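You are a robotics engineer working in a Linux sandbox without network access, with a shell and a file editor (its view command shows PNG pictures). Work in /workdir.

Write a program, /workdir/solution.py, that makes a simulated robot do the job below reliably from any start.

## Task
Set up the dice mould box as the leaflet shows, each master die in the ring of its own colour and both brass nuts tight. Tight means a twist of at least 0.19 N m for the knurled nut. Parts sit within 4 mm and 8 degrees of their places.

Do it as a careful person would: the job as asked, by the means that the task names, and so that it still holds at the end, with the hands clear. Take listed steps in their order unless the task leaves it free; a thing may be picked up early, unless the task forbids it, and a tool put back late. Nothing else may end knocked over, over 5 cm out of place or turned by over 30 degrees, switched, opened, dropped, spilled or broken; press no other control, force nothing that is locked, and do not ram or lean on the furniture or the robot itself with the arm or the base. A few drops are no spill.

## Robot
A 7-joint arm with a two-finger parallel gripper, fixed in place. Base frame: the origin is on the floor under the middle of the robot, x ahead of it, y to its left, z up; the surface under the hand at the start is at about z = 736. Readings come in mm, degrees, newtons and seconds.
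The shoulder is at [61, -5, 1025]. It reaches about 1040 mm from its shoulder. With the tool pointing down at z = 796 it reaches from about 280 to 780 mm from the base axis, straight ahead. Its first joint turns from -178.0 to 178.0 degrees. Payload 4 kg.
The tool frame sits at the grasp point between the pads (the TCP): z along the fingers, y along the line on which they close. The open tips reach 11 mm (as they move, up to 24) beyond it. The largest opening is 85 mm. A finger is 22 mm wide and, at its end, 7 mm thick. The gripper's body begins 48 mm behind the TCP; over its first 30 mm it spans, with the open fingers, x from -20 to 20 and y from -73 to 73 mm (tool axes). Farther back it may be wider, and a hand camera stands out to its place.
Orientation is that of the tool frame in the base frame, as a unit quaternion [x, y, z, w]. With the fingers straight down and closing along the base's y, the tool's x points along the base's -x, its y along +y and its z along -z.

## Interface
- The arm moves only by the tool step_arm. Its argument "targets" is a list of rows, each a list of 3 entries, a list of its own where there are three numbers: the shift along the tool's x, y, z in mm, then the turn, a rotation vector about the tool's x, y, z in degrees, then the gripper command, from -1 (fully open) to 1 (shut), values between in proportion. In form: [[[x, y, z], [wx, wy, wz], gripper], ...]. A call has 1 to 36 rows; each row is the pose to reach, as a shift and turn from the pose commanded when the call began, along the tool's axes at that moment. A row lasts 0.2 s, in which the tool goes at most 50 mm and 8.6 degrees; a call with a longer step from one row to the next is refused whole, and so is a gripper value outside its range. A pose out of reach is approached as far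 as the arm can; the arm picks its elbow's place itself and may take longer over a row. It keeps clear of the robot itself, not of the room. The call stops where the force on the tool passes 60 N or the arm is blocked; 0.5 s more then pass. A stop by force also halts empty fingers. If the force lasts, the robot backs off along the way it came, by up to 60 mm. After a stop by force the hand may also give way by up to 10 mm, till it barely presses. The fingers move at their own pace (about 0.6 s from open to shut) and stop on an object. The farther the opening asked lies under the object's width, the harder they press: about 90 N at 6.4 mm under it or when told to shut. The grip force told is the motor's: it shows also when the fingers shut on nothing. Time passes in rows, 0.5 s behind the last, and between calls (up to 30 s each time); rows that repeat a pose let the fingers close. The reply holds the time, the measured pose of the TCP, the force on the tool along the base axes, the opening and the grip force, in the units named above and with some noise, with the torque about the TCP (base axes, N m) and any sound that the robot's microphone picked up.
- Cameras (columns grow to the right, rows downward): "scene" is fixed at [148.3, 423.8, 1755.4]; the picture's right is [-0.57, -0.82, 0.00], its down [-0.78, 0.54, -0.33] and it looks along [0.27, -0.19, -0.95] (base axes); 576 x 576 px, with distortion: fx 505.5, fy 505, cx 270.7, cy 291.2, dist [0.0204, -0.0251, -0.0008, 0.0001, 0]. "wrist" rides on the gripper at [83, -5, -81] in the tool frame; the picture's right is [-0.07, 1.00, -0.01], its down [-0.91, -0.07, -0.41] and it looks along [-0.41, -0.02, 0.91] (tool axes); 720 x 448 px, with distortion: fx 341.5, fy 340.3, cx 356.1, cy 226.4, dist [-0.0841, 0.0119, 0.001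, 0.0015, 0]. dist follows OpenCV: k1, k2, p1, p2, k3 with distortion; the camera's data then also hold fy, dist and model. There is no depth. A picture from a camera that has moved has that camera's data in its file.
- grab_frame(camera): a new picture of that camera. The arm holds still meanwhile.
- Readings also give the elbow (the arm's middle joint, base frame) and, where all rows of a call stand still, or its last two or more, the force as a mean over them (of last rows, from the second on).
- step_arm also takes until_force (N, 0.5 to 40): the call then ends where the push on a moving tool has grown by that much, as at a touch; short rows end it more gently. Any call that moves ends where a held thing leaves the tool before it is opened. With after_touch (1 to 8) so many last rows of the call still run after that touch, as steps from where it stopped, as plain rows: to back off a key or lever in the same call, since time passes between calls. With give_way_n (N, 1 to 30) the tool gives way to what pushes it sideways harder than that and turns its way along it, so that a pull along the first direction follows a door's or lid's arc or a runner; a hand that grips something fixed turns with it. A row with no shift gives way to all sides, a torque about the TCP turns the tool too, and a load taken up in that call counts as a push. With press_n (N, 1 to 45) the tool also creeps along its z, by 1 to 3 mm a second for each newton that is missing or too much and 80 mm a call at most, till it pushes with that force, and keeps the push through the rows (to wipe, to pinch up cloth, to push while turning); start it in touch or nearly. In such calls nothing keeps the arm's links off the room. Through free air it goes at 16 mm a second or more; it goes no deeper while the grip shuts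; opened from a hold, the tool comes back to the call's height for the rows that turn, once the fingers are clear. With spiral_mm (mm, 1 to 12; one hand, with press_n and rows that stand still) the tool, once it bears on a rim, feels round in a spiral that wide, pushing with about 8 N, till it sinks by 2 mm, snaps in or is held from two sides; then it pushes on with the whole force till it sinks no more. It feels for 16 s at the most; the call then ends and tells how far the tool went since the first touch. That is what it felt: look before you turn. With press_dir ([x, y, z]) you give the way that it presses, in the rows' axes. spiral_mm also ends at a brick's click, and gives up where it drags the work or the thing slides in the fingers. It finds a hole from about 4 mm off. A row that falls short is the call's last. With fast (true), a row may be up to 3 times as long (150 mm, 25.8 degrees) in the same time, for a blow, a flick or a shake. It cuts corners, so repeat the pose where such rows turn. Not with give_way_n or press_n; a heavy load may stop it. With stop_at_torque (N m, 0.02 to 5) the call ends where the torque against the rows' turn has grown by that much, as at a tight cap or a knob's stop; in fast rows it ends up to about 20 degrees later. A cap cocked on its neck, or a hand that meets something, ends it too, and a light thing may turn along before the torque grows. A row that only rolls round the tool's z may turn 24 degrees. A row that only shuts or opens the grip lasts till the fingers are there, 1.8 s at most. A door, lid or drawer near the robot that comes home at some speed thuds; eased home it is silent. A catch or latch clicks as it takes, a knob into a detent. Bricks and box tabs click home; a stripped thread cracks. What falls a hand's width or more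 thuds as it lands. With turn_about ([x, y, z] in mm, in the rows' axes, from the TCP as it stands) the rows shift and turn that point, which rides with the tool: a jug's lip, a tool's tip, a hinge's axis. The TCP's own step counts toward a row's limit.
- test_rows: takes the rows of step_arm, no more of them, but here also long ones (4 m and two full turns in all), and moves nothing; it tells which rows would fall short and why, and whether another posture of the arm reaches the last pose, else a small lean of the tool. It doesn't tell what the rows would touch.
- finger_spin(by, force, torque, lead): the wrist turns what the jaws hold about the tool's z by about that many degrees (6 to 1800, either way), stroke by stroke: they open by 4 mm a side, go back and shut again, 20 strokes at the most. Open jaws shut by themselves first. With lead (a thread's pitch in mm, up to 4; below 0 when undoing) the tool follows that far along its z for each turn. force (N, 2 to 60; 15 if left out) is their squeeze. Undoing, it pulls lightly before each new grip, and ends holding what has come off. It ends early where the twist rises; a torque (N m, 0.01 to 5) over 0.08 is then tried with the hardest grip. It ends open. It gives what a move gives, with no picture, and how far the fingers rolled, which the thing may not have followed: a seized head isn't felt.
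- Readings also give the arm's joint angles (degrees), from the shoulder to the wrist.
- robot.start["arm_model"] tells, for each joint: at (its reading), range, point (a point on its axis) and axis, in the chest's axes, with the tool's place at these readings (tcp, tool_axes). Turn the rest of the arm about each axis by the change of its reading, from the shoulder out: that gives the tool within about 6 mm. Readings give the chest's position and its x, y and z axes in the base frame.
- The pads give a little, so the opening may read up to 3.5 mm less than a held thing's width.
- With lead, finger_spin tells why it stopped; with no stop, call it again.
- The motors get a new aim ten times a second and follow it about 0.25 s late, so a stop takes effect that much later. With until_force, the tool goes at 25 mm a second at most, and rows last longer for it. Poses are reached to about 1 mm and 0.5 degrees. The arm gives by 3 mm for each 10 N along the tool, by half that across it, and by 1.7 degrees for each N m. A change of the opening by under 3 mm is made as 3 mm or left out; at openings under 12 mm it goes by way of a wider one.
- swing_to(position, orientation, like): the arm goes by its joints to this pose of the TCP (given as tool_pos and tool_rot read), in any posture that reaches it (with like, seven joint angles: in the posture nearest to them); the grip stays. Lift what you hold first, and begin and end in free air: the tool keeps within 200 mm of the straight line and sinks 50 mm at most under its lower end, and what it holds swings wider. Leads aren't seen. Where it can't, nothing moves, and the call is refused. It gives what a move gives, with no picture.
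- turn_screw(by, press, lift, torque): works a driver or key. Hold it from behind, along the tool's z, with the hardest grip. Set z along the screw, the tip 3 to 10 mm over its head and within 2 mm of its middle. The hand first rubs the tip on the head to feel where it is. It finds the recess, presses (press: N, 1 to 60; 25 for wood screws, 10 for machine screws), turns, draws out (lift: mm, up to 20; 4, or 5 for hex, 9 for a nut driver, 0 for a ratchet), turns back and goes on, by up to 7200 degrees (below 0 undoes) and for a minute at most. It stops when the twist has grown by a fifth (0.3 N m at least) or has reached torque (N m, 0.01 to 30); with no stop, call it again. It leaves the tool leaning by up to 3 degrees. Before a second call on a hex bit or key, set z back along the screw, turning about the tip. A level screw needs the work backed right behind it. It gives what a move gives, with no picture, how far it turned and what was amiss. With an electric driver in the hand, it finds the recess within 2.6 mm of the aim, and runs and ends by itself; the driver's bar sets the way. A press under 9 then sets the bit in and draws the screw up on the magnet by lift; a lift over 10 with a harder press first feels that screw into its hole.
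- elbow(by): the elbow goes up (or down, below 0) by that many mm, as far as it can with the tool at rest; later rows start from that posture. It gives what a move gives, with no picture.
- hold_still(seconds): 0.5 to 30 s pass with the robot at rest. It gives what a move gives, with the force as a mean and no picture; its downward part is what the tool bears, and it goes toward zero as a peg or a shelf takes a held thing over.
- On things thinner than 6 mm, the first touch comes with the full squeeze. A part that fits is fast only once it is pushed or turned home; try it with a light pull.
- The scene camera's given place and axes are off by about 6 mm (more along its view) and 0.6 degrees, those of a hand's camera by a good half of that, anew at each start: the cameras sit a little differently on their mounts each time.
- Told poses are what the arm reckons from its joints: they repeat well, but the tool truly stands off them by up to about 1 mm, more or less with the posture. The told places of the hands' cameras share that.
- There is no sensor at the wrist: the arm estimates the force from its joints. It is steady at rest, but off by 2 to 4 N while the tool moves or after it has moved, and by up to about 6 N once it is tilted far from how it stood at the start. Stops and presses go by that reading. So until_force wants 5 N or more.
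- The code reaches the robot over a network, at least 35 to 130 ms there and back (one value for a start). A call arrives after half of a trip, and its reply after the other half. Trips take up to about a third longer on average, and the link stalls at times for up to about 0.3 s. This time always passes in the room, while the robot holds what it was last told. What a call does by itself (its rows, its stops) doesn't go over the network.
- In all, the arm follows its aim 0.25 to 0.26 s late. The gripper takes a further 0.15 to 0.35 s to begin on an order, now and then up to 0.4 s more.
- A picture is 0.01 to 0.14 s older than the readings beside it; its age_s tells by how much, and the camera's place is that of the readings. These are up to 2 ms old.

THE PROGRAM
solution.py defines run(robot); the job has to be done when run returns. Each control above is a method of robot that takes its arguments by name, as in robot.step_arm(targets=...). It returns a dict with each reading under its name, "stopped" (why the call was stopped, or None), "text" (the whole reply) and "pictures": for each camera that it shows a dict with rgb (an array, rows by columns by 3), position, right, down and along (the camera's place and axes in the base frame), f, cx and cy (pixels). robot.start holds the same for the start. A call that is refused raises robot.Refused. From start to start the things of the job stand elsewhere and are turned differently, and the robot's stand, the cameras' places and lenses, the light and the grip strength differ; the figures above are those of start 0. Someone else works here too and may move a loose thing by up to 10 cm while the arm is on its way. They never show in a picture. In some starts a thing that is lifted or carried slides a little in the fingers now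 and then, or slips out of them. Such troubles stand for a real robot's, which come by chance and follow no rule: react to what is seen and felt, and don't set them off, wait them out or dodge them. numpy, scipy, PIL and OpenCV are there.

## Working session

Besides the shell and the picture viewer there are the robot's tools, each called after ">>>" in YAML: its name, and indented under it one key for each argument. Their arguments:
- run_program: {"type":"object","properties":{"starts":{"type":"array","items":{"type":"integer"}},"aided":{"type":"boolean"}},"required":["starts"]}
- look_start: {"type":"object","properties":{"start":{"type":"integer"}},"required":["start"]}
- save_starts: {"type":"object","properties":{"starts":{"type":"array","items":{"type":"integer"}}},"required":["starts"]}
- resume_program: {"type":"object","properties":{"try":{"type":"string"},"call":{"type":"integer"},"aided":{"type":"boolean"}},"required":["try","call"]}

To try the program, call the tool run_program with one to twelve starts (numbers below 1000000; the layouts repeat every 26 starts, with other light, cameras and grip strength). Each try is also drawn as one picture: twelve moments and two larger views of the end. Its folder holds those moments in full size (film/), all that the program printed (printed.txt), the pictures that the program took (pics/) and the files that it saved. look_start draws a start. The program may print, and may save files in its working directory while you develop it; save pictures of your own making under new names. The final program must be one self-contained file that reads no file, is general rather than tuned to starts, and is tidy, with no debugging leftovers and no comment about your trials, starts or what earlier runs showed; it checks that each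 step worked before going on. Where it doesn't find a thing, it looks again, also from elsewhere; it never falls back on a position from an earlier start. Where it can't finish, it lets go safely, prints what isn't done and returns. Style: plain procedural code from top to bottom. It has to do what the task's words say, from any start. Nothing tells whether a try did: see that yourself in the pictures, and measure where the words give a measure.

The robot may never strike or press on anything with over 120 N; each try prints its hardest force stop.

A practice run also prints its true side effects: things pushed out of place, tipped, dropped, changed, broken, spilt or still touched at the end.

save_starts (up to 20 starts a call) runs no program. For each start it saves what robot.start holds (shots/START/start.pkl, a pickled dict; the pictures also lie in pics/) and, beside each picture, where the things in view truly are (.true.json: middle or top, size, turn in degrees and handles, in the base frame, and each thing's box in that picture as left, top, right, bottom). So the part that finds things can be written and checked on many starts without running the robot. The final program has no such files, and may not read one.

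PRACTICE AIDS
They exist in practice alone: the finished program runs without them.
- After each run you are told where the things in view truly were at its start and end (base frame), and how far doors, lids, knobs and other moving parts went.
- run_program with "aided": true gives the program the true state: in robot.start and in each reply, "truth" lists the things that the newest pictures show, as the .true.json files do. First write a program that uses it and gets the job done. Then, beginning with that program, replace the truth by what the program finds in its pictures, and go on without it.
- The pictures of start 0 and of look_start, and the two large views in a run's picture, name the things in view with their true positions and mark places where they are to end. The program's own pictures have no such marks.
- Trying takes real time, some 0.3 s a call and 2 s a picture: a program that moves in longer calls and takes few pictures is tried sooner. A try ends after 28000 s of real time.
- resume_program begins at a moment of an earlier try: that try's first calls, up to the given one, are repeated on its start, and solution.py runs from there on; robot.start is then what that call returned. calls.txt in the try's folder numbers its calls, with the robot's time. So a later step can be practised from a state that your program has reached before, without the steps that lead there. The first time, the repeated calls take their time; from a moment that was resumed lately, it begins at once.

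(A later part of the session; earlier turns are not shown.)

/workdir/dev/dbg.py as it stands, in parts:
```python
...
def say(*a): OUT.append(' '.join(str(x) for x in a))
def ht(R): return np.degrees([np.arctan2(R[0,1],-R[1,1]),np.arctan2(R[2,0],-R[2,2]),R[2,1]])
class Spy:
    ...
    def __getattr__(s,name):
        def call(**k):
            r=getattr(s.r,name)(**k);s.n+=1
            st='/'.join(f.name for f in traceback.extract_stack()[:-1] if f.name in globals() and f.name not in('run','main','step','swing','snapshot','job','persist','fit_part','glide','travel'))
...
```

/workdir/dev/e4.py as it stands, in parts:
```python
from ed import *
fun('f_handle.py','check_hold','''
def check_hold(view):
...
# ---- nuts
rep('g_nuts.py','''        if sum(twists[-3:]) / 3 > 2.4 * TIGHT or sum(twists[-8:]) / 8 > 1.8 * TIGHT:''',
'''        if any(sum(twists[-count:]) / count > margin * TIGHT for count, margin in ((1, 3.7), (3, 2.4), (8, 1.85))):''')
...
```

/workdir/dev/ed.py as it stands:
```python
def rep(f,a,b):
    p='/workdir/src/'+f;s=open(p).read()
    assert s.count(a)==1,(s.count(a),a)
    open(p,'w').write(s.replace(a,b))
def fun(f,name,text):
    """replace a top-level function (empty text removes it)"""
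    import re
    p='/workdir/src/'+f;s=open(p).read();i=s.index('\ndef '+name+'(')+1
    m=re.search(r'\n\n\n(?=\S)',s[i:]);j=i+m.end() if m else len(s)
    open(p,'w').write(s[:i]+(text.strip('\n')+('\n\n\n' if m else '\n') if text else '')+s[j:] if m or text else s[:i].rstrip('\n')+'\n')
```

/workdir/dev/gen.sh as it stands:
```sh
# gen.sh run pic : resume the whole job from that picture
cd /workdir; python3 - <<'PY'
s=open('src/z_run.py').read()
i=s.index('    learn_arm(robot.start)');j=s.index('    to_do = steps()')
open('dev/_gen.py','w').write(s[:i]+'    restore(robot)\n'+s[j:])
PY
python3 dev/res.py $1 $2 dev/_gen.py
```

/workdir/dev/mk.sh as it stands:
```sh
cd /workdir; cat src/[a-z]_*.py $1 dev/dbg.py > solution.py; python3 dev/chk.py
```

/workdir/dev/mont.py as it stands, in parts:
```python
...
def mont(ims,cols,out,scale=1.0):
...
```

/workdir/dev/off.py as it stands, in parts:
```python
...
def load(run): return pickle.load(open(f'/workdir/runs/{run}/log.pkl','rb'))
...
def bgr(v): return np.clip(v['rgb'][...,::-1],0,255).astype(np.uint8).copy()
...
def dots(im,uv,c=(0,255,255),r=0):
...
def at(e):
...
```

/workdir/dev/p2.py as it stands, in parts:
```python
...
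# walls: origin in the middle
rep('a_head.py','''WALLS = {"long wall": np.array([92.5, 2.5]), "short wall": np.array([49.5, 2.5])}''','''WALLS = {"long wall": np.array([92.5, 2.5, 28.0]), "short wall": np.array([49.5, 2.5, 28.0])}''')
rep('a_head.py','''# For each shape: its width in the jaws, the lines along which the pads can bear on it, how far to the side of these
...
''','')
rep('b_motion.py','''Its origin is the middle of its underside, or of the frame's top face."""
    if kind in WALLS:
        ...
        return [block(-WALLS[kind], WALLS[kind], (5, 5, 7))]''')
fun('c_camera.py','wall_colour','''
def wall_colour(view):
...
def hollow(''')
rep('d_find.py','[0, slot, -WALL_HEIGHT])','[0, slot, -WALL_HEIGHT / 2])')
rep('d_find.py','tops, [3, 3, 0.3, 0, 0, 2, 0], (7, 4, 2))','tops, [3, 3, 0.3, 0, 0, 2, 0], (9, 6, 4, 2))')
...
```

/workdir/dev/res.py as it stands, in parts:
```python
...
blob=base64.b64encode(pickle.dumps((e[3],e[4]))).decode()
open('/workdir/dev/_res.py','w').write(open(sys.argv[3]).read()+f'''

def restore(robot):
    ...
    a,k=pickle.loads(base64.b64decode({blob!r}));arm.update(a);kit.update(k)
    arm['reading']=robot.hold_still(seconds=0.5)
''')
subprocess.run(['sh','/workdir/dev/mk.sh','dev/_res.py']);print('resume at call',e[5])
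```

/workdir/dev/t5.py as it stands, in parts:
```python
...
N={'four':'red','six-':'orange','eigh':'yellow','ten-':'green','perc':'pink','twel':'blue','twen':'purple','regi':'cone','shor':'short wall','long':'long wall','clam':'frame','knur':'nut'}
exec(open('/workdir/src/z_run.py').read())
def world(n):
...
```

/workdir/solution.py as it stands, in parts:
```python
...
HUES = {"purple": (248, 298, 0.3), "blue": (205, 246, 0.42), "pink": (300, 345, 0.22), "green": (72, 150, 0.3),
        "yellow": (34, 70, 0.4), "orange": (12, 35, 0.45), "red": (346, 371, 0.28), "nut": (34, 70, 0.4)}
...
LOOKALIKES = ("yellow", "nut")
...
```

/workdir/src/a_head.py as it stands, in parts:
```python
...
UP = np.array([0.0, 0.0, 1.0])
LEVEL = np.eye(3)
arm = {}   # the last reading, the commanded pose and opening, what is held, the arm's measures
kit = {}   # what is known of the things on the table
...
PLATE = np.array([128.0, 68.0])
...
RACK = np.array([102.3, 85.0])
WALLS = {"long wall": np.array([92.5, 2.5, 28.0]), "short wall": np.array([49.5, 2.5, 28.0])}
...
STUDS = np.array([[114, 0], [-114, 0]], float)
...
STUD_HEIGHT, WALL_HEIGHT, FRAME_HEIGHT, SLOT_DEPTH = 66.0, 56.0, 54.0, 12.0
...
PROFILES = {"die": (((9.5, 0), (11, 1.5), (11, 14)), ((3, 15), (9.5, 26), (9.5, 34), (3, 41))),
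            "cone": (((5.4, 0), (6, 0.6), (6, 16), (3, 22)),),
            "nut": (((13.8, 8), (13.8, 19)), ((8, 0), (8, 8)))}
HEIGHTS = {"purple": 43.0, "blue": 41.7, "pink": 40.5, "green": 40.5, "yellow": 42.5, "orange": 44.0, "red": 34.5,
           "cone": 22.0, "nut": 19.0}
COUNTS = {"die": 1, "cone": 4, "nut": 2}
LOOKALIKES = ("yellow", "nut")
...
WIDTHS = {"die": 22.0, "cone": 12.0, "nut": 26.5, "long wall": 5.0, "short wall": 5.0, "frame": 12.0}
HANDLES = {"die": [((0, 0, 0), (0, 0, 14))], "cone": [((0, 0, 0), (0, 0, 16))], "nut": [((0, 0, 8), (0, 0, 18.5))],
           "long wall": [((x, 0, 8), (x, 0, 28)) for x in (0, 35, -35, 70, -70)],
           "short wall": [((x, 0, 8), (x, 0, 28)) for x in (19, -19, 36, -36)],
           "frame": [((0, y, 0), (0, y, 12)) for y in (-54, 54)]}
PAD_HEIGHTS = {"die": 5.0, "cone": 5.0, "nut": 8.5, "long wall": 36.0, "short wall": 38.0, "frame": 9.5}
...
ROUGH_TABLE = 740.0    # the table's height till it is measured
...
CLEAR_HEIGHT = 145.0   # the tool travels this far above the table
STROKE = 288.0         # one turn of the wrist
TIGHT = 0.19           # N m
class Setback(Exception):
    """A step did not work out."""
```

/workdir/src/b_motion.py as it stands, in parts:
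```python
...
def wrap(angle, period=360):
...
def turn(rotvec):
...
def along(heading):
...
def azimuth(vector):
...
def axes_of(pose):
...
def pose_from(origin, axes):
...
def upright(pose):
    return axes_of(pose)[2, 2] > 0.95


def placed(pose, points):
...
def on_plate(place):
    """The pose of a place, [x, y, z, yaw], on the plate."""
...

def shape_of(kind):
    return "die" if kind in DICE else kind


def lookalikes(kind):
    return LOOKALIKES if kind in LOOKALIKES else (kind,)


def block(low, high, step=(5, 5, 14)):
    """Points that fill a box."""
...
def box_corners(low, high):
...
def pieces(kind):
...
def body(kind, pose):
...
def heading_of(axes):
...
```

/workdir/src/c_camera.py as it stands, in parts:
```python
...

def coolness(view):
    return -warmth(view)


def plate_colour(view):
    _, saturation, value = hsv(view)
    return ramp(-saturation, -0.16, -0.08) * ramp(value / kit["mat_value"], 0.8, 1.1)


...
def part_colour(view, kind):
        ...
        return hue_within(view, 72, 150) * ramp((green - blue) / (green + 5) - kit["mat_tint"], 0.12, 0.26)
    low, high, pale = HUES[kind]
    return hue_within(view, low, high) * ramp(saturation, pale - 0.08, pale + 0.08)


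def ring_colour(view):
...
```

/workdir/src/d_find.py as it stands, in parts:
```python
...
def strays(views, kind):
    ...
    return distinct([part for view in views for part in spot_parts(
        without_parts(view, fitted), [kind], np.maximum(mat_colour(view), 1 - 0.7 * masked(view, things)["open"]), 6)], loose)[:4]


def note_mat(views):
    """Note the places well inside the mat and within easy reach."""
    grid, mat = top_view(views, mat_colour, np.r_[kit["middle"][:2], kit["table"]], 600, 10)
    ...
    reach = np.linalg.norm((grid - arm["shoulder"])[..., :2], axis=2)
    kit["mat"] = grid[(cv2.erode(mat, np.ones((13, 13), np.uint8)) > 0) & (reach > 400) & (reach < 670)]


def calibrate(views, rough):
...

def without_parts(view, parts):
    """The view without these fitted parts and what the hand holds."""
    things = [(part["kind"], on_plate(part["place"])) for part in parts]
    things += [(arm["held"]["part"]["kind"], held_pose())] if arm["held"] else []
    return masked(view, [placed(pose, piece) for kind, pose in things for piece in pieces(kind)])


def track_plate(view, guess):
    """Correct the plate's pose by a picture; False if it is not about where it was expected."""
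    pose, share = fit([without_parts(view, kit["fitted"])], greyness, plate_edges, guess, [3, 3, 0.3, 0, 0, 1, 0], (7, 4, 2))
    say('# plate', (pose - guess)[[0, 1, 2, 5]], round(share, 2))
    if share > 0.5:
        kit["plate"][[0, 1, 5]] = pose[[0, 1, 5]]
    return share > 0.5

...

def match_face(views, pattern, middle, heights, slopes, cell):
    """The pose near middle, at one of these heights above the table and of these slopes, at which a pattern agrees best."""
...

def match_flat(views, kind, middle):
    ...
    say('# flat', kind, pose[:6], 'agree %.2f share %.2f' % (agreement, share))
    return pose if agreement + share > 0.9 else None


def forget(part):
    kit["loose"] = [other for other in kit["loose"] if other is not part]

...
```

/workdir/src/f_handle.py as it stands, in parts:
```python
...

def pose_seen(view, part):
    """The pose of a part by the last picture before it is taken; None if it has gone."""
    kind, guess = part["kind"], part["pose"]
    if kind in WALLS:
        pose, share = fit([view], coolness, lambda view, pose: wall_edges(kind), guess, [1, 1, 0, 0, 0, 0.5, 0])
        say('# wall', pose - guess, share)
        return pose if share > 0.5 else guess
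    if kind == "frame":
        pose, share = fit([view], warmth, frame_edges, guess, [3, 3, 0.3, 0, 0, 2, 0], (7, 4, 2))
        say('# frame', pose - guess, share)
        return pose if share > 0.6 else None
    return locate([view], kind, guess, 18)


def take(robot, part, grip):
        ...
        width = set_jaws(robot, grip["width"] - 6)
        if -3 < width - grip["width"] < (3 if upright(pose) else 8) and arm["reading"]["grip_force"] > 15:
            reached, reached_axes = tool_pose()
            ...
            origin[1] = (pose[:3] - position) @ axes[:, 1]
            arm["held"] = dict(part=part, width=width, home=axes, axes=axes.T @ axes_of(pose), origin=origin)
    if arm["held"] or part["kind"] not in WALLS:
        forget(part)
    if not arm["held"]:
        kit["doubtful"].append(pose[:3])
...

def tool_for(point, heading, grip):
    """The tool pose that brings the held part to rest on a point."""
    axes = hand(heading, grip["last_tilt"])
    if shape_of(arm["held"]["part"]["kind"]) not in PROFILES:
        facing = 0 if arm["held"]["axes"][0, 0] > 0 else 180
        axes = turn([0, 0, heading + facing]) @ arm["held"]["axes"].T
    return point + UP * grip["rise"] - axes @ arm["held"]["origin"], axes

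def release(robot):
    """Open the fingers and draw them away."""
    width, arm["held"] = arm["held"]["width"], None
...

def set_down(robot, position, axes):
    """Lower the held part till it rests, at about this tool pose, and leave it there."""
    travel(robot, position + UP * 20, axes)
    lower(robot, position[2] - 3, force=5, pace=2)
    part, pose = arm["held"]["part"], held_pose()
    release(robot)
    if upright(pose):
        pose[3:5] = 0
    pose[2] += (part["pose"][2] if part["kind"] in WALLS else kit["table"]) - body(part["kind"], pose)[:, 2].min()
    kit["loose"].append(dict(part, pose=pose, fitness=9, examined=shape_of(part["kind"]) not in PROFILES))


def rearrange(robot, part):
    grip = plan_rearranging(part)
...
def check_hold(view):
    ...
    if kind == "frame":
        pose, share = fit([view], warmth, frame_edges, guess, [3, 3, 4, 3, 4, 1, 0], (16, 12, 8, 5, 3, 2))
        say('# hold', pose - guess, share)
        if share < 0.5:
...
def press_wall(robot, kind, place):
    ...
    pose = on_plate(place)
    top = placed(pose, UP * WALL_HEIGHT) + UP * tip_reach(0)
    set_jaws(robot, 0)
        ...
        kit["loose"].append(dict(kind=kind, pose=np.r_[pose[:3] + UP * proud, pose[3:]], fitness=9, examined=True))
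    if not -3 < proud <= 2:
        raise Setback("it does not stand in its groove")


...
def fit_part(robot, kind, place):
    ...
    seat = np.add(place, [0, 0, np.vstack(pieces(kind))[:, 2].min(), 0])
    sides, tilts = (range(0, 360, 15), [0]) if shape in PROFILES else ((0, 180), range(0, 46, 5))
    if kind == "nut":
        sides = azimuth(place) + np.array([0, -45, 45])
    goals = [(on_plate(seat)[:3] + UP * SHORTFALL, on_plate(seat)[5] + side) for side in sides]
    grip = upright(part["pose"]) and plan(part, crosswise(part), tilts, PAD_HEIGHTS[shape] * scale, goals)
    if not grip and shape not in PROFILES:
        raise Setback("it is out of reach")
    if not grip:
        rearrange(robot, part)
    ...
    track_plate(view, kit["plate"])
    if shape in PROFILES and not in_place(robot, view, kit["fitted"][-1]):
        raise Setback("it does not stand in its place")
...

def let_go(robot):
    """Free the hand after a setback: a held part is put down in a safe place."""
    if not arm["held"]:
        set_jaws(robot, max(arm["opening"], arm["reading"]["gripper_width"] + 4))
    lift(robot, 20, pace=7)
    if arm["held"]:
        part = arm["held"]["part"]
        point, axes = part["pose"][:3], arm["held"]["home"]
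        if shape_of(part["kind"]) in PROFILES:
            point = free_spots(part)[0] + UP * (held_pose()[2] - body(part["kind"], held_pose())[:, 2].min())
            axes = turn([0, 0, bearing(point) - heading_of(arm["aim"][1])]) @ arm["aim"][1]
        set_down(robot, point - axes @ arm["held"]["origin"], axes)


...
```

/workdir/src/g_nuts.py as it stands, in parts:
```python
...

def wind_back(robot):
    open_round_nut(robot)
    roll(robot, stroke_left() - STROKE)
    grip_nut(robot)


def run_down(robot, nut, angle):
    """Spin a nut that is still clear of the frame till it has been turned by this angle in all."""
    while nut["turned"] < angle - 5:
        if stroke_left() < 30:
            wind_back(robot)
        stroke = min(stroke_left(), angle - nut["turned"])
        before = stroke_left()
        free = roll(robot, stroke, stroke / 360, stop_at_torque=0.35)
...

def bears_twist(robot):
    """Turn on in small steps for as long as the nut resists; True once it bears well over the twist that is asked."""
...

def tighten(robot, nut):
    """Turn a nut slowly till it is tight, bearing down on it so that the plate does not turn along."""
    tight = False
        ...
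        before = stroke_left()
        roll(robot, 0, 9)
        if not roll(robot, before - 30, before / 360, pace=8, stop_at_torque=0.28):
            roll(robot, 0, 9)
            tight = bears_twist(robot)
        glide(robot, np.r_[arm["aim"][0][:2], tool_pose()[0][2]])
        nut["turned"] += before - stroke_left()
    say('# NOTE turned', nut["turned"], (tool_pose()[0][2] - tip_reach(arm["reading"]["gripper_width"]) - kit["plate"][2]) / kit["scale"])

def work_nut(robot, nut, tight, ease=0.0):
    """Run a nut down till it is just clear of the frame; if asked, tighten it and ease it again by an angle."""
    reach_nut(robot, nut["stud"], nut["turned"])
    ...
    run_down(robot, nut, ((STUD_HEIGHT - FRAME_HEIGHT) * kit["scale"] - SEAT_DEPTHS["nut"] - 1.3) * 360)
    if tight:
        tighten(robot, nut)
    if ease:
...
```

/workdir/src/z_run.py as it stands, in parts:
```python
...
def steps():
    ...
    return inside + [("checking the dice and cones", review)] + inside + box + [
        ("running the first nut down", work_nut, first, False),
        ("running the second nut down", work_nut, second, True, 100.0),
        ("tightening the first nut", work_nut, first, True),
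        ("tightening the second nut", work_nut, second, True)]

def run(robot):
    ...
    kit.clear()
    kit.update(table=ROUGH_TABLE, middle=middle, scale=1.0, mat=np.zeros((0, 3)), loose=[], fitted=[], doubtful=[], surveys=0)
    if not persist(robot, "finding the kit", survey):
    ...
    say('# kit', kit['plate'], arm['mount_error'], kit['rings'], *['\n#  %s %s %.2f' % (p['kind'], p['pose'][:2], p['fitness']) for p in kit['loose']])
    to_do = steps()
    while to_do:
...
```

```bash
cd /workdir/dev && cat > p3.py <<'E'
from ed import *
rep('d_find.py','''def match_face(''','''def settled(kind, pose):
    """The pose set squarely on the surface beneath it, if it is nearly so."""
    axes = axes_of(pose)
    nearest = abs(axes[2]).argmax()
    slant = np.degrees(np.cross(axes[:, nearest] * np.sign(axes[2, nearest]), UP))
    square = pose_from(pose[:3], turn(slant) @ axes)
    gap = body(kind, square)[:, 2].min() - floor_at(pose)
    square[2] -= gap
    return square if np.linalg.norm(slant) < 2 and abs(gap) < 3.5 else pose


def match_face(''')
rep('d_find.py','return pose if agreement + share > 0.9 else None','return settled(kind, pose) if agreement > 0.35 and share > 0.4 else None')
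fun('d_find.py','examine','''
def match_round(views, kinds, middle):
    """Which of these kinds of round part lies near middle, and its pose; None for the pose if none does."""
    matches = {kind: match_silhouette(views, kind, resting_poses(kind, middle), 22) for kind in kinds}
    say('# examine', {kind: round(match[1], 2) for kind, match in matches.items()})
    kind = max(kinds, key=lambda kind: matches[kind][1])
    return kind, locate(views, kind, matches[kind][0], 2)


def examine(robot, part):
    """Find out from several sides what a part is and how it stands or lies; forget it if it is not there."""
    forget(part)
    kind, middle = part["kind"], middle_of(part)
    set_jaws(robot, 85)
    views = []
    for side, pitch in ((-50, 25), (0, 0), (50, 25), (25, 35), (-25, 35), (0, 15), (0, -25), (-110, 20), (110, 20), (70, 0)):
        position, axes = viewpoint(middle, 260 if is_round(kind) else 330, bearing(middle) + side, pitch)
        position = raised(position, axes, clear_level() - 10)
        if len(views) < 3 and posture(position, axes) is not None:
            travel(robot, position, axes)
            views.append(without_like(snapshot(robot), kind))
    if views:
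        kind, pose = match_round(views, lookalikes(kind), middle) if is_round(kind) else (kind, match_flat(views, kind, middle))
        if pose is not None:
            part.update(kind=kind, pose=pose, examined=True)
            kit["loose"].append(part)
''')
fun('d_find.py','strays','''
def spot_flat(view, kind):
    """The largest patch of a wall's or the frame's colour in a picture, as a list of at most one part."""
    mask = (flat_colour(view, kind) * cv2.erode(view["open"], np.ones((5, 5), np.uint8)) > 0.5).astype(np.uint8)
    _, labels, stats, _ = cv2.connectedComponentsWithStats(mask)
    areas = np.r_[40, stats[1:, cv2.CC_STAT_AREA]]
    if areas.argmax() == 0:
        return []
    middle = unproject(view, np.argwhere(labels == areas.argmax())[:, ::-1], kit["table"] + 30).mean(axis=0)
    return [dict(kind=kind, pose=pose_from(middle, LEVEL), examined=False, fitness=areas.max())]


def strays(views, kind):
    """If a part is missing, the things that look like it, also on or beside the plate, the rack, the frame or other parts."""
    loose, fitted = ([part for part in kit[state] if part["kind"] in lookalikes(kind)] for state in ("loose", "fitted"))
    if len(loose + fitted) >= sum(COUNTS[shape_of(other)] for other in lookalikes(kind)):
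        return []
    things = [placed(pose, box_corners((*-half, (kit["table"] - pose[2]) / pose[6]), (*half, 0))) for pose, half, _ in slabs()]
    things += [body(part["kind"], part["pose"]) for part in kit["loose"]]
    parts = []
    for view in (without_like(view, kind) for view in views):
        ground = np.maximum(mat_colour(view), 1 - 0.7 * masked(view, things)["open"])
        parts += spot_parts(view, [kind], ground, 6) if is_round(kind) else spot_flat(view, kind)
    return distinct(parts, loose)[:4]
''')
fun('d_find.py','without_parts','''
def without_parts(view, parts):
    """The view without these parts and what the hand holds."""
    things = [(part["kind"], pose_of(part)) for part in parts]
    things += [(arm["held"]["part"]["kind"], held_pose())] if arm["held"] else []
    return masked(view, [placed(pose, piece) for kind, pose in things for piece in pieces(kind)])


def without_like(view, kind):
    """The view without the known parts that could be taken for one of this kind."""
    if kind in WALLS:
        return without_parts(view, [part for part in kit["loose"] + kit["fitted"] if part["kind"] in WALLS])
    return without_parts(view, [part for part in kit["fitted"] if part["kind"] in lookalikes(kind)])
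''')
rep('b_motion.py','''def shape_of(kind):''','''def pose_of(part):
    return on_plate(part["place"]) if "place" in part else part["pose"]


def shape_of(kind):''')
rep('b_motion.py','''def lookalikes(kind):''','''def is_round(kind):
    return shape_of(kind) in PROFILES


def lookalikes(kind):''')
rep('b_motion.py','return axes_of(pose)[2, 2] > 0.95','return axes_of(pose)[2, 2] > 0.95')
rep('a_head.py','COUNTS = {"die": 1, "cone": 4, "nut": 2}','COUNTS = {"die": 1, "cone": 4, "nut": 2, "long wall": 2, "short wall": 2, "frame": 1}')
fun('b_motion.py','travel','''
def clear_level():
    """The height at which the empty hand passes over everything, also over a wall that has been stood on end."""
    return max(kit["table"] + CLEAR_HEIGHT, kit["tallest"] + 50)


def travel(robot, position, axes):
    """Go up clear of everything on the table, across, and down to the pose. A hand that changes its tilt sags on the way."""
    start, old_axes = arm["aim"]
    level = clear_level()
    if arm["held"]:
        cloud = (body(arm["held"]["part"]["kind"], held_pose()) - start) @ old_axes
        level = kit["table"] + CLEAR_HEIGHT - 30 - min((cloud @ old_axes[2]).min(), (cloud @ axes[2]).min(), -30)
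    level += min(70 * np.linalg.norm(axes[:, 2] - old_axes[:, 2]), 50)
    above = raised(position, axes, level)
    arrived = start[2] > level - 5 or glide(robot, raised(start, old_axes, level))
    arrived = arrived and swing(robot, above, axes)
    care = dict(until_force=20) if arm["held"] or position[2] < kit["table"] + CLEAR_HEIGHT - 21 else {}
    if not (arrived and (np.allclose(above, position) or glide(robot, position, axes, **care))):
        kit["mat"] = kit["mat"][np.linalg.norm((kit["mat"] - position)[:, :2], axis=1) > 50]
        raise Setback("the arm did not get there")
''')
rep('z_run.py','table=ROUGH_TABLE, ','table=ROUGH_TABLE, tallest=0.0, ')
E
python3 p3.py; cat > ../src/e_plan.py <<'E'


# ---------------------------------------------------------------- choosing a grip

def obstacles(but=None):
    """Points on everything that stands on the table, but one part."""
    clouds = [placed(kit["plate"], block((*-PLATE, 0), (*PLATE, 0)))]
    clouds += [placed(kit["plate"], block((x - 2.5, -2.5, 0), (x + 2.5, 2.5, STUD_HEIGHT), (5, 5, 5))) for x, _ in STUDS]
    clouds += [placed(kit["rack"], block((*-RACK, 0), (*RACK, 0)))] if "rack" in kit else []
    clouds += [body(part["kind"], pose_of(part)) for part in kit["loose"] + kit["fitted"] if part is not but]
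    return np.vstack(clouds)


def gap_between(boxes, points):
    return np.linalg.norm(np.maximum(np.maximum(boxes[:, 0] - points[:, None], points[:, None] - boxes[:, 1]), 0), axis=2).min(initial=np.inf)


def awkwardness(position, axes, opening, points):
    """How near the open hand comes to the table or these points, and how far its wrist is turned; infinite if it won't do."""
    if posture(position, axes) is None:
        return np.inf
    boxes = hand_boxes(opening)
    bottoms = position[2] + (boxes * axes[2]).min(axis=1).sum(axis=1)
    near = points[points[:, 2] > bottoms.min() - 0.5] - position
    gap = min(gap_between(boxes, near[np.linalg.norm(near, axis=1) < 220] @ axes), bottoms[4:].min() - kit["table"])
    return np.inf if gap < 1 else max(8 - gap, 0) ** 2 / 2 + abs(wrap(heading_of(axes) - bearing(position))) / 60


def pad_place(line, axes, width, limits):
    """The place between the finger tips at which the pads cover most of a line, and that cover (0 to 1).

    Each limit is a direction and the least height along it that the pads have to keep.
    """
    offsets = block((-12, 0, -12), (12, 0, 12), (1, 1, 0.5))
    tips = line.mean(axis=0) + offsets @ axes.T
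    local = (np.linspace(*line, 15) - line.mean(axis=0)) @ axes - offsets[:, None]
    cover = np.clip(np.minimum(11 - abs(local[..., 0]), -local[..., 2]), 0, 3).mean(axis=1) / 3 - 0.003 * abs(offsets[:, 0])
    for normal, least in limits:
        cover[tips @ normal - abs(normal @ axes) @ [11, width / 2 + 8, 0] < least] = 0
    return tips[cover.argmax()], cover.max()


def way(closing, upward, line, width, cost=0.0, righting=1.0):
    """A way to take a part: the jaws close in one direction on a line in it, and then tilt till another direction points up."""
    ahead = np.cross(UP, closing) / np.linalg.norm(closing[:2])
    axes = np.c_[ahead, closing, np.cross(ahead, closing)]
    return dict(axes=axes, lean=righting * azimuth(-(upward @ axes)[::2]), line=line, width=width * kit["scale"], cost=cost)


def crosswise(part, righting=1.0):
    """The ways to take a round part by its sides and to right it."""
    shape, pose = shape_of(part["kind"]), part["pose"]
    axis, line = axes_of(pose)[:, 2], placed(pose, HANDLES[shape][0])
    if abs(axis[2]) > 0.95:
        return [way(along(heading - 90), UP if axis[2] > 0 else -along(heading), line, WIDTHS[shape], 0, righting)
                for heading in bearing(pose) + np.arange(-150, 151, 15)]
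    return [way(along(heading - 90), axis, line + shift * along(heading), WIDTHS[shape], abs(shift) / 2, righting)
            for heading in azimuth(axis) + np.array([0, 180]) for shift in (0, -3, 3, -6, 6)]


def lengthwise(part):
    """The ways to take a round part that lies on its side by its two ends."""
    axis, height = axes_of(part["pose"])[:, 2], HEIGHTS[part["kind"]]
    return [way(along(heading - 90), UP, placed(part["pose"], [0 * UP, height * UP]) + shift * along(heading), height, abs(shift) / 2)
            for heading in azimuth(axis) + np.array([90, -90]) for shift in (0, -3, 3, -6, 6) if abs(axis[2]) < 0.4]


def by_faces(part):
    """The ways to take a wall by its faces, or the frame by a lug, and to right it."""
    kind, pose = part["kind"], part["pose"]
    _, across, upward = axes_of(pose).T
    flips = (1,) if kind == "frame" or upright(pose) else (1, -1)
    return [way(side * across, flip * upward, placed(pose, np.multiply(handle, [1, 1, flip])), WIDTHS[kind], abs(handle[0][0]) / 10)
            for side, flip, handle in product((1, -1), flips, HANDLES[kind]) if abs(across[2]) < 0.8]


def by_edges(part, axis):
    """The ways to take a wall by its long edges and to turn one of its axes upward."""
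    pose, (length, thickness, height) = part["pose"], WALLS[part["kind"]]
    axes = axes_of(pose).T
    return [way(side * axes[2], flip * axes[axis], placed(pose, [(x, -thickness, 0), (x, thickness, 0)]), 2 * height, abs(x) / 6)
            for side, flip, x in product((1, -1), (1, -1), np.linspace(-1, 1, 7) * (length - 12)) if abs(axes[2, 2]) < 0.8]


def grips(part, ways, tilts, pad_height, points):
    """The grips on a part that keep the hand clear of it and of these points, best first."""
    pose, cloud = part["pose"], body(part["kind"], part["pose"])
    floor = max(cloud[:, 2].min(), floor_at(middle_of(part))) + (1.6 if is_round(part["kind"]) else 0.4)
    found = []
    for choice, tilt in product(ways, tilts):
        last_tilt, width = tilt - choice["lean"], choice["width"]
        if not -40 < last_tilt < 72:
            continue
        axes = choice["axes"] @ turn([0, tilt, 0])
        upward = axes @ hand(0, last_tilt)[2]
        underside = (cloud @ upward).min()
        tips, cover = pad_place(choice["line"], axes, width, [(UP, floor), (upward, underside + pad_height)])
        position = tips - tip_reach(width) * axes[:, 2]
        cost = choice["cost"] + abs(tilt) / 8 + 1 / max(cover, 1e-3)
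        if cost > 60 or gap_between(hand_boxes(width)[6:], (cloud - position) @ axes) < 4:
            continue
        extra, opening = min((max(awkwardness(position - back * axes[:, 2], axes, width + slack, points) for back in (0, 50)) + penalty,
                              width + slack) for slack, penalty in ((11, 0), (6, 12)))
        if cost + extra < 60:
            found.append(dict(cost=cost + extra, position=position, axes=axes, width=width, opening=opening, last_tilt=last_tilt,
                              hold=axes.T @ axes_of(pose), rise=pose[:3] @ upward - underside))
    return sorted(found, key=lambda grip: grip["cost"])


def plan(part, ways, tilts, pad_height, goals):
    """The best way to take a part and to bring it to one of the goals; None if there is none.

    A goal is the point that the part is to rest on and the heading of the hand there.
    """
    points = obstacles(part)
    best = dict(cost=np.inf)
    for grip in grips(part, ways, tilts, pad_height, points)[:24]:
        origin = (part["pose"][:3] - grip["position"]) @ grip["axes"]
        for point, heading in goals if grip["cost"] + 2 < best["cost"] else []:
            axes = hand(heading, grip["last_tilt"])
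            cost = grip["cost"] + awkwardness(point + UP * grip["rise"] - axes @ origin, axes, grip["width"] + 7, points)
            if cost < best["cost"] - 0.01:
                best = dict(grip, cost=cost, point=point, heading=heading)
    say('# plan', part["kind"], *[np.round(v, 1) for k, v in best.items() if k in ('cost', 'opening', 'last_tilt', 'point', 'heading')], ht(best['axes']) if 'axes' in best else '')
    return best if "point" in best else None


def free_spots(part):
    """Clear patches of the mat near a part."""
    size = np.linalg.norm(body(part["kind"], part["pose"]) - middle_of(part), axis=1).max()
    room = cKDTree(obstacles(part)[:, :2]).query(kit["mat"][:, :2])[0]
    merit = np.minimum(room, size + 60) - 0.08 * np.linalg.norm(kit["mat"] - part["pose"][:3], axis=1)
    merit -= abs(np.linalg.norm((kit["mat"] - arm["shoulder"])[:, :2], axis=1) - 520) * size / 400
    spots = []
    for _ in range(4):
        spots.append(kit["mat"][merit.argmax()])
        merit[np.linalg.norm(kit["mat"] - spots[-1], axis=1) < 50] = -np.inf
    return spots


def moves_for(part):
    """The moves that bring a part nearer to standing upright, as penalty, ways to take it and sides on which to set it down.

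    A round part may first have to be laid across the arm. A wall that lies flat is laid along the arm and then stood on end.
    """
    any_side = (0, -30, 30, -60, 60, -100, 100, -150, 150)
    if is_round(part["kind"]):
        moves = [(0, crosswise(part), any_side), (6, crosswise(part, 0.88), any_side), (14, crosswise(part, 0), (-90, 90)),
                 (20, lengthwise(part), (0,))]
    else:
        moves = [(0, by_faces(part), any_side[3:])]
    if part["kind"] in WALLS:
        moves += [(10, by_edges(part, 0), (-45, 45))] if part["pose"][2] < kit["table"] + 4 else []
        moves += [(40, by_edges(part, 1), (0,))]
    return moves[:1] if upright(part["pose"]) else moves


def plan_rearranging(part):
    """The best of a part's moves to a free spot, or None."""
    spots = free_spots(part)
    best, least = None, np.inf
    for penalty, ways, sides in moves_for(part):
        goals = [(spot, bearing(spot) + side) for spot in spots for side in sides]
        grip = penalty + 3 < least and plan(part, ways, range(-35, 71, 5), 2.0 * is_round(part["kind"]), goals)
        if grip and grip["cost"] + penalty < least:
            best, least = grip, grip["cost"] + penalty
    return best


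def plan_dragging(part):
    """Where the shut fingers can bear on top of a part, and the shift that takes it farthest into the open."""
    cloud, middle, points = body(part["kind"], part["pose"]), middle_of(part), obstacles(part)
    above = cloud[np.argsort(np.linalg.norm((cloud - middle)[:, :2], axis=1))[:len(cloud) // (2 if is_round(part["kind"]) else 40)]]
    position = np.r_[above[:, :2].mean(axis=0), above[:, 2].max() + tip_reach(0)]
    others = cKDTree(np.vstack([points[points[:, 2] > cloud[:, 2].min() + 1, :2], arm["shoulder"][:2]]))
    best, least = None, np.inf
    for shift in (DRAG * along(heading) for heading in range(0, 360, 20)):
        room = np.array([others.query((cloud + shift * share)[:, :2])[0] for share in (0.3, 0.6, 1)])
        crowding = 200 * np.exp(-room / 6).mean() ** 0.5 + np.linalg.norm(kit["mat"] - middle - shift, axis=1).min() / 10
        for axes in (hand(bearing(middle) + side) for side in range(-90, 90, 30)) if crowding < least else []:
            cost = crowding + max(awkwardness(position + shift * share, axes, 0, points) for share in (0, 1))
            if cost < least:
                best, least = (position, axes, shift), cost
    if not best:
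        raise Setback("there is no room for the fingers")
    return best
E
cat > p4.py <<'E'
from ed import *
rep('a_head.py','STROKE = 288.0 ','DRAG = 32.0            # how far a part is drawn along at a time\nSTROKE = 288.0 ')
fun('f_handle.py','pose_seen','''
def pose_seen(view, part):
    """The pose of a part by the last picture before it is taken; None if it has gone."""
    kind, guess = part["kind"], part["pose"]
    if is_round(kind):
        return locate([view], kind, guess, 18)
    if kind == "frame":
        pose, share = fit([view], warmth, frame_edges, guess, [3, 3, 0.3, 0, 0, 2, 0], (7, 4, 2))
        say('# frame', pose - guess, share)
        return pose if share > 0.6 else None
    pose, share = fit([view], coolness, lambda view, pose: wall_edges(kind, guess), guess, [1, 1, 0, 0, 0, 0.5, 0])
    say('# wall', pose - guess, share)
    return pose if share > 0.5 and upright(guess) else guess
''')
rep('f_handle.py','''    if arm["held"] or part["kind"] not in WALLS:
        forget(part)
''','''    forget(part)
''')
rep('f_handle.py','width=width, home=axes, axes','width=width, axes')
rep('f_handle.py','(3 if upright(pose) else 8)','(8 if is_round(part["kind"]) and not upright(pose) else 3)')
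rep('f_handle.py','if -3 < width - grip["width"]','if -3.6 < width - grip["width"]')
fun('f_handle.py','tool_for','''
def tool_for(point, heading, grip):
    """The tool pose that brings the held part to rest on a point."""
    axes = hand(heading, grip["last_tilt"]) @ grip["hold"] @ arm["held"]["axes"].T
    return point + UP * grip["rise"] - axes @ arm["held"]["origin"], axes
''')
fun('f_handle.py','set_down','''
def set_down(robot, position, axes):
    """Lower the held part till it rests on the mat, at about this tool pose, and leave it there."""
    travel(robot, position + UP * 20, axes)
    lower(robot, position[2] - 4, force=5, pace=2)
    part, pose = arm["held"]["part"], held_pose()
    release(robot, -axes[:, 2])
    kit["tallest"] = body(part["kind"], pose)[:, 2].max()
    kit["loose"].append(dict(part, pose=pose, fitness=9, examined=False))
''')
fun('f_handle.py','release','''
def release(robot, direction):
    """Open the fingers and draw them away."""
    width, arm["held"] = arm["held"]["width"], None
    set_jaws(robot, width + 8)
    glide(robot, arm["aim"][0] + 55 * direction, pace=20)
''')
rep('f_handle.py','    release(robot)\n','    release(robot, UP)\n')
fun('f_handle.py','rearrange','''
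def drag(robot, part):
    """Draw a part that the fingers cannot get round into the open, bearing on it with their shut tips."""
    position, axes, shift = plan_dragging(part)
    say('# NOTE drag', shift)
    set_jaws(robot, 0)
    travel(robot, position + UP * 20, axes)
    forget(part)
    kit["doubtful"].append(position + shift / 2)
    lower(robot, position[2] - 8, force=5, pace=2)
    glide(robot, arm["aim"][0] + shift, pace=2, press_n=6, give_way_n=12)
    lift(robot, 40)


def rearrange(robot, part):
    grip = plan_rearranging(part)
    if grip:
        take(robot, part, grip)
        set_down(robot, *tool_for(grip["point"], grip["heading"], grip))
    else:
        drag(robot, part)
''')
rep('f_handle.py','placed(pose, UP * WALL_HEIGHT) + UP','placed(pose, UP * WALL_HEIGHT / 2) + UP')
rep('f_handle.py','''    if not -3 < proud <= 2:
''','''    if not -3 < proud <= 2:
        kit["doubtful"].append(pose[:3])
''')
rep('f_handle.py','''    sides, tilts = (range(0, 360, 15), [0]) if shape in PROFILES else ((0, 180), range(0, 46, 5))
''','''    ways, sides, tilts = (crosswise(part), range(0, 360, 15), [0]) if is_round(kind) else (by_faces(part), (0, 180), range(0, 46, 5))
''')
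rep('f_handle.py','''plan(part, crosswise(part), tilts, PAD_HEIGHTS[shape] * scale, goals)
    if not grip and shape not in PROFILES:
        raise Setback("it is out of reach")
''','''plan(part, ways, tilts, PAD_HEIGHTS[shape] * scale, goals)
''')
rep('f_handle.py','if shape in PROFILES and not in_place','if is_round(kind) and not in_place')
fun('f_handle.py','let_go','''
def let_go(robot):
    """Free the hand after a setback: a held part is put down on a clear patch of the mat."""
    if not arm["held"]:
        set_jaws(robot, max(arm["opening"], arm["reading"]["gripper_width"] + 4))
    lift(robot, 20, pace=7)
    if arm["held"]:
        part, (position, axes) = arm["held"]["part"], tool_pose()
        spot, pose = free_spots(part)[0], held_pose()
        swivel = turn([0, 0, bearing(spot) - heading_of(axes)])
        rise = pose[2] - body(part["kind"], pose)[:, 2].min()
        set_down(robot, spot + UP * rise + swivel @ (position - pose[:3]), swivel @ axes)
''')
E
python3 p4.py; sh mk.sh; python3 chk.py u; cat t5.py
```

```text
unused {'__doc__'}
from off import *
QUIET[0]=True
N={'four':'red','six-':'orange','eigh':'yellow','ten-':'green','perc':'pink','twel':'blue','twen':'purple','regi':'cone','shor':'short wall','long':'long wall','clam':'frame','knur':'nut'}
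exec(open('/workdir/src/z_run.py').read())
def world(n):
    begin(n);T=truth(n);s=T[0]['size'][0]/256;z=T[0]['foot_top_z'][0]
    kit.update(table=z,scale=s,plate=np.r_[T[0]['centre'][:2],z+18*s,0,0,T[0]['yaw'],s],fitted=[],rings=list(DICE))
    kit['loose']=[dict(kind=N[t['name'][:4]],pose=np.r_[t['centre'][:2],t['foot_top_z'][0]+8*s*('clamp' in t['name']),0,0,t['yaw'],s]) for t in T[1:]]
    g=block((-200,-800,z),(900,800,z),(10,10,1));r=np.linalg.norm((g-arm['shoulder'])[:,:2],axis=1);kit['mat']=g[(r>400)&(r<670)&(np.linalg.norm(g-kit['plate'][:3],axis=1)<500)]
if __name__=='__main__':
  for n in list(range(26))+[27]:
    world(n);s=kit['scale'];t0=time.time()
    out=[]
    for _,act,*a in steps()[12:30]:
        kind,place=a;shape=shape_of(kind);P=[p for p in kit['loose'] if p['kind']==kind]
        if P:
            part=P[0];seat=np.add(place,[0,0,np.vstack(pieces(kind))[:,2].min(),0])
            goals=[(on_plate(seat)[:3]+UP*SHORTFALL,on_plate(seat)[5]+x) for x in (range(0,360,15) if shape in PROFILES else (0,180))]
            g=plan(part,crosswise(part),(0,) if shape in PROFILES else range(0,46,5),PAD_HEIGHTS[shape]*s,goals)
            if g: out.append('%s%d'%(kind[0],g['cost'])+('/%d'%g['last_tilt'] if g['last_tilt'] else ''))
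            else:
                try: g=plan_rearranging(part)
                except Setback: g=None
                out.append(kind[0].upper()+('%d/%d'%(g['cost'],g['last_tilt']) if g else '-FAIL'))
            forget(part)
        kit['fitted'].append(dict(kind=kind,place=place))
    print(n,*out,'%.0fs'%(time.time()-t0))
```

```bash
cd /workdir/dev && cat > p5.py <<'E'
from ed import *
rep('f_handle.py',', press_n=6, give_way_n=12)',', press_n=6)')
rep('e_plan.py','''    spots = free_spots(part)
    best, least = None, np.inf
''','''    spots = free_spots(part)
    pad_height = PAD_HEIGHTS["frame"] * kit["scale"] if part["kind"] == "frame" else 2.0 * is_round(part["kind"])
    best, least = None, np.inf
''')
rep('e_plan.py','range(-35, 71, 5), 2.0 * is_round(part["kind"]), goals)','range(-35, 71, 5), pad_height, goals)')
rep('e_plan.py','cKDTree(obstacles(part)[:, :2])','cKDTree(np.vstack([obstacles(part), kit["off_mat"]])[:, :2])')
rep('d_find.py','''(reach > 400) & (reach < 670)]
''','''(reach > 400) & (reach < 670)]
    kit["off_mat"] = grid[mat == 0]
''')
rep('d_find.py','Note the places well inside the mat and within easy reach.','Note the places that are well inside the mat and within easy reach, and those that are off it.')
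rep('b_motion.py','''        kit["mat"] = kit["mat"][np.linalg.norm((kit["mat"] - position)[:, :2], axis=1) > 50]
''','''        kit["off_mat"] = np.vstack([kit["off_mat"], position])
''')
rep('z_run.py','mat=np.zeros((0, 3))','off_mat=np.zeros((0, 3))')
rep('c_camera.py','''    low, high, pale = HUES[kind]
''','''    low, high, pale = HUES[kind]
    if kind in LOOKALIKES:
        pale = pale - 0.22 * ramp(value / kit["mat_value"], 1.3, 1.6) * hue_within(view, 43, 60)
''')
E
python3 p5.py
cat > inj.py <<'E'


# ---- development: emulated slips
INJ=dict(held=None,due=None,rng=None,n={})
def inject(s,name,k):
    r=s.r;h=arm.get('held')
    if not h or name not in('step_arm','swing_to'): return None
    if INJ['rng'] is None: INJ['rng']=np.random.default_rng(SEED+int(abs(kit['plate'][0])))
    rng=INJ['rng'];clock=arm['reading']['clock']
    if h is not INJ['held']:
        key=len(kit['fitted']);INJ['held']=h;INJ['due']=None
        if not INJ['n'].get(key) and rng.random()<CHANCE.get(shape_of(h['part']['kind']),0): INJ['due']=clock+rng.uniform(*WHEN);INJ['n'][key]=1
    if INJ['due'] is None: return None
    g=float(np.clip(1-arm['opening']/42.5,-1,1));o=float(np.clip(1-(h['width']+9)/42.5,-1,1));p0,R0=tool_pose()
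    if name=='step_arm':
        rows=k['targets'];T=max(.2*len(rows),np.linalg.norm(rows[-1][0])/25 if 'until_force' in k else 0)+.6
        if clock+T<INJ['due']: return None
        i=int(np.clip((INJ['due']-clock)/T,0,.99)*len(rows));rows=(rows+[rows[-1]]*3)[:i+3]
        r.step_arm(**dict(k,targets=[[a,b,o if j>=i else c] for j,(a,b,c) in enumerate(rows)]));s.n+=1
    else:
        p1=np.array(k['position']);R1=Rotation.from_quat(k['orientation']).as_matrix()
        h0,h1=wrap(ht(R0)[0]-bearing(p0)),wrap(ht(R1)[0]-bearing(p1));T=1.2+max(np.linalg.norm(p1-p0)/200,abs(h1-h0)/60)
        if clock+T<INJ['due']: return None
        f=np.clip((INJ['due']-clock)/T,0,1);v=(p1-p0)*min(.05,(1-f)/4);p=p0+(p1-p0)*f-v*2
        R=hand(bearing(p)+h0+f*(h1-h0),ht(R0)[1]+f*(ht(R1)[1]-ht(R0)[1]));j=posture(p,R,2)
        if j is None: return None
        r.swing_to(position=p.tolist(),orientation=Rotation.from_matrix(R).as_quat().tolist(),like=j.tolist())
        r.step_arm(targets=[[(v*j@R).tolist(),[0,0,0],o] for j in (1,2,3,4)]);s.n+=2
    say('# NOTE injected drop of',h['part']['kind'],'in',name)
    return r.step_arm(targets=[[[0,0,0],[0,0,0],g]])
E
python3 - <<'E'
s=open('dbg.py').read()
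s=s.replace("r=getattr(s.r,name)(**k);s.n+=1","r=('inject' in globals() and inject(s,name,k)) or getattr(s.r,name)(**k);s.n+=1")
open('dbg.py','w').write(s)
s=open('res.py').read()
s=s.replace("    arm['reading']=robot.hold_still(seconds=0.5)\n","""    arm['reading']=robot.hold_still(seconds=0.5)
    if 'tallest' not in kit:
        g=block((-400,-1000,kit['table']),(1100,1000,kit['table']),(10,10,1));kit.update(tallest=0.,off_mat=g[cKDTree(kit['mat']).query(g)[0]>70])
        for p in kit['loose']:
            if p['kind'] in WALLS: p['pose'][2]+=28*kit['scale']
""").replace("open(sys.argv[3]).read()+f'''","open(sys.argv[3]).read()+(open('/workdir/dev/inj.py').read()+sys.argv[4]+'\\n' if sys.argv[4] else '')+f'''")
open('res.py','w').write(s)
s=open('gen.sh').read().replace('dev/_gen.py\n','dev/_gen.py "$3"\n');open('gen.sh','w').write(s)
E
sh gen.sh 022_start104 81; grep -n 'doubtful' ../solution.py | head -3; sed -i 's/^    to_do = steps()$/    to_do = steps(); kit["doubtful"].append(kit["rack"][:3])/' ../solution.py
```

```text
UNDEFINED inject in call
resume at call 446
246:        kit["doubtful"].append(held_pose()[:3])
1263:    while kit["doubtful"]:
1264:        views.append(look_at(robot, np.r_[kit["doubtful"].pop()[:2], kit["table"]], 380))
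```

```bash
cd /workdir/dev && cat > p6.py <<'E'
from ed import *
fun('g_nuts.py','wind_back','''
def wind_back(robot):
    """Take a new grip for a full stroke, with the pads well above the frame."""
    lowest = on_plate([0, 0, FRAME_HEIGHT + PAD_HEIGHTS["nut"], 0])[2] + tip_reach(WIDTHS["nut"])
    open_round_nut(robot)
    roll(robot, stroke_left() - STROKE, min(arm["aim"][0][2] - lowest, 0))
    grip_nut(robot)


def bear_down(robot):
    """Lean on the nut as hard as the grip allows, so that the plate does not turn along."""
    roll(robot, 0, min(arm["reading"]["grip_force"] / 2.2, 18))
''')
fun('g_nuts.py','bears_twist','''
def bears_twist(robot, twist):
    """Turn on in small steps for as long as the nut resists; True once the noisy readings show it to bear well over this twist."""
    twists = []
    while stroke_left() > 0 and (len(twists) < 4 or np.mean(twists[-3:]) > 0.12):
        roll(robot, 2.0)
        twists.append(arm["reading"]["torque"][2])
        if any(sum(twists[-count:]) / count > margin * twist for count, margin in ((1, 3.7), (3, 2.4), (8, 1.85), (14, 1.65))):
            say('# twists OK', twists)
            return True
    say('# twists', twists)
    return False
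''')
rep('g_nuts.py','''def tighten(robot, nut):
    """Turn a nut slowly till it is tight, bearing down on it so that the plate does not turn along."""''','''def tighten(robot, nut, twist):
    """Turn a nut slowly till it bears this twist."""''')
rep('g_nuts.py','''        roll(robot, 0, 9)
        if not roll(robot, before - 30, before / 360, pace=8, stop_at_torque=0.28):
            roll(robot, 0, 9)
            tight = bears_twist(robot)
''','''        bear_down(robot)
        if not roll(robot, before - 35, before / 360, pace=8, stop_at_torque=0.28):
            bear_down(robot)
            tight = bears_twist(robot, twist)
''')
rep('g_nuts.py','''def work_nut(robot, nut, tight, ease=0.0):
    """Run a nut down till it is just clear of the frame; if asked, tighten it and ease it again by an angle."""''','''def work_nut(robot, nut, twist, ease=0.0):
    """Run a nut down till it is just clear of the frame; if asked, tighten it to a twist and ease it again by an angle."""''')
rep('g_nuts.py','''    if tight:
        tighten(robot, nut)''','''    if twist:
        tighten(robot, nut, twist)''')
rep('g_nuts.py','''        roll(robot, 0, 9)
        roll(robot, -ease, pace=8)
        roll(robot, 0, -9)
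''','''        bear_down(robot)
        roll(robot, -ease, pace=8)
        ease_off(robot)
''')
rep('g_nuts.py','''        glide(robot, np.r_[arm["aim"][0][:2], tool_pose()[0][2]])
''','''        ease_off(robot)
''')
rep('g_nuts.py','''def run_down(''','''def ease_off(robot):
    glide(robot, np.r_[arm["aim"][0][:2], tool_pose()[0][2]])


def run_down(''')
rep('z_run.py','first, False)','first, 0.0)')
rep('z_run.py','second, True, 100.0)','second, 0.7 * TIGHT, 100.0)')
rep('z_run.py','first, True)','first, TIGHT)')
rep('z_run.py','second, True)','second, TIGHT)')
E
python3 p6.py; cat > h1.py <<'E'
from off import *
ims=[]
for n in (112,101,106,109,111):
  L=load(f'022_start{n}')
  for i,e in enumerate(L):
    if e[0]=='line_up' and e[3]['held'] and e[3]['held']['part']['kind']=='frame':
        v=at(e);g=held_pose()
        for r in ((5,3,2),(16,12,8,5,3,2)):
            p,s=fit([v],warmth,frame_edges,g,[3,3,4,3,4,1,0],r);print(n,i,(p-g)[:6],round(s,2),ht(tool_pose()[1])[1].round())
        if n==112: ims.append(dots(bgr(v),project(v,placed(g,frame_edges(v,g)[:,:3])),r=1))
  del L
mont(ims[:2],2,'/workdir/m1.png',.8)
E
python3 h1.py
```

```text
112 99 [0.16 0.41 0.25 0.06 0.16 0.11] 0.68 25.0
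112 99 [ 0.21 -3.4  -0.67 -0.62 -0.    0.26] 0.38 25.0
112 111 [ 0.16  1.06 -0.59 -0.13  0.11  0.1 ] 0.69 25.0
112 111 [ 0.12 -3.29 -1.05 -0.43  0.01  0.21] 0.38 25.0
112 113 [-0.15  0.34 -0.24 -0.3   0.37 -0.  ] 0.77 20.0
112 113 [ 0.   -1.79 -0.82 -0.6   0.14  0.2 ] 0.7 20.0
101 77 [ 0.51  0.21  0.2   1.   -0.11  0.08] 0.85 0.0
101 77 [ 0.51  0.21  0.2   1.   -0.11  0.08] 0.85 0.0
106 118 [-0.22 -0.18 -0.76 -1.07  0.48 -0.15] 0.87 -0.0
106 118 [-0.22 -0.18 -0.76 -1.07  0.48 -0.15] 0.87 -0.0
109 86 [ 0.16 -0.45 -0.16 -0.9   0.23 -0.12] 0.88 -0.0
109 86 [ 0.16 -0.45 -0.17 -0.9   0.23 -0.12] 0.88 -0.0
111 103 [ 0.01  0.53 -2.5  -3.98  1.15 -0.27] 0.67 0.0
111 103 [-0.18  0.3  -6.93 -0.38 -0.24 -0.21] 0.92 0.0
```

View /workdir/m1.png

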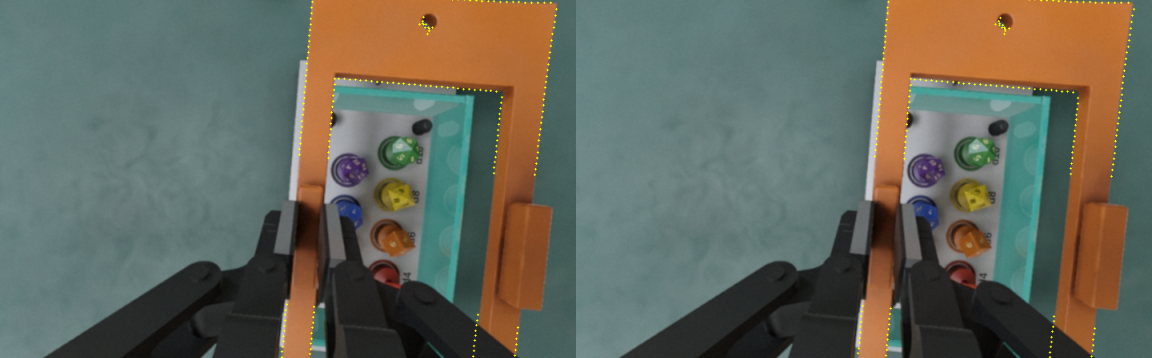

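```bash
cd /workdir/dev && cat > p7.py <<'E'
from ed import *
fun('c_camera.py','warmth','')
fun('c_camera.py','coolness','''
def coolness(view):
    return view["rgb"][..., 1:].mean(axis=2) - view["rgb"][..., 0]


def warmth(view):
    return np.maximum(-coolness(view), -10)
''')
rep('f_handle.py','''        pose, share = fit([view], warmth, frame_edges, guess, [3, 3, 4, 3, 4, 1, 0], (16, 12, 8, 5, 3, 2))
''','''        pose, share = max((fit([view], warmth, frame_edges, guess, [3, 3, 4, 3, 4, 1, 0], reaches)
                           for reaches in ((5, 3, 2), (16, 12, 8, 5, 3, 2))), key=lambda result: result[1])
''')
E
python3 p7.py; python3 h1.py; sed -i "s/('inject' in globals() and inject(s,name,k))/globals().get('inject',lambda *a:0)(s,name,k)/" dbg.py; sh gen.sh 022_start104 81;  sed -i 's/^    to_do = steps()$/    to_do = steps()[12:]; kit["doubtful"].append(kit["rack"][:3])/' ../solution.py
```

```text
112 99 [ 0.12  0.49  0.11 -0.09  0.2   0.08] 0.67 25.0
112 99 [ 0.11  0.5   0.12 -0.1   0.21  0.06] 0.67 25.0
112 111 [ 0.14  1.12 -0.7  -0.23  0.13  0.09] 0.69 25.0
112 111 [ 0.14  1.12 -0.69 -0.23  0.13  0.09] 0.69 25.0
112 113 [-0.16  0.4  -0.42 -0.46  0.38 -0.01] 0.78 20.0
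112 113 [-0.16  0.41 -0.45 -0.49  0.38 -0.01] 0.78 20.0
101 77 [ 0.53  0.19  0.13  1.1  -0.09  0.1 ] 0.85 0.0
101 77 [ 0.53  0.19  0.13  1.1  -0.09  0.1 ] 0.85 0.0
106 118 [-0.22 -0.22 -0.82 -1.08  0.54 -0.18] 0.87 -0.0
106 118 [-0.22 -0.22 -0.82 -1.08  0.54 -0.18] 0.87 -0.0
109 86 [ 0.13 -0.45 -0.25 -0.96  0.31 -0.15] 0.88 -0.0
109 86 [ 0.14 -0.45 -0.25 -0.96  0.31 -0.15] 0.88 -0.0
111 103 [ 0.06  0.47 -2.48 -3.99  1.21 -0.21] 0.67 0.0
111 103 [-0.14  0.25 -7.01 -0.4  -0.34 -0.15] 0.92 0.0
resume at call 446
```

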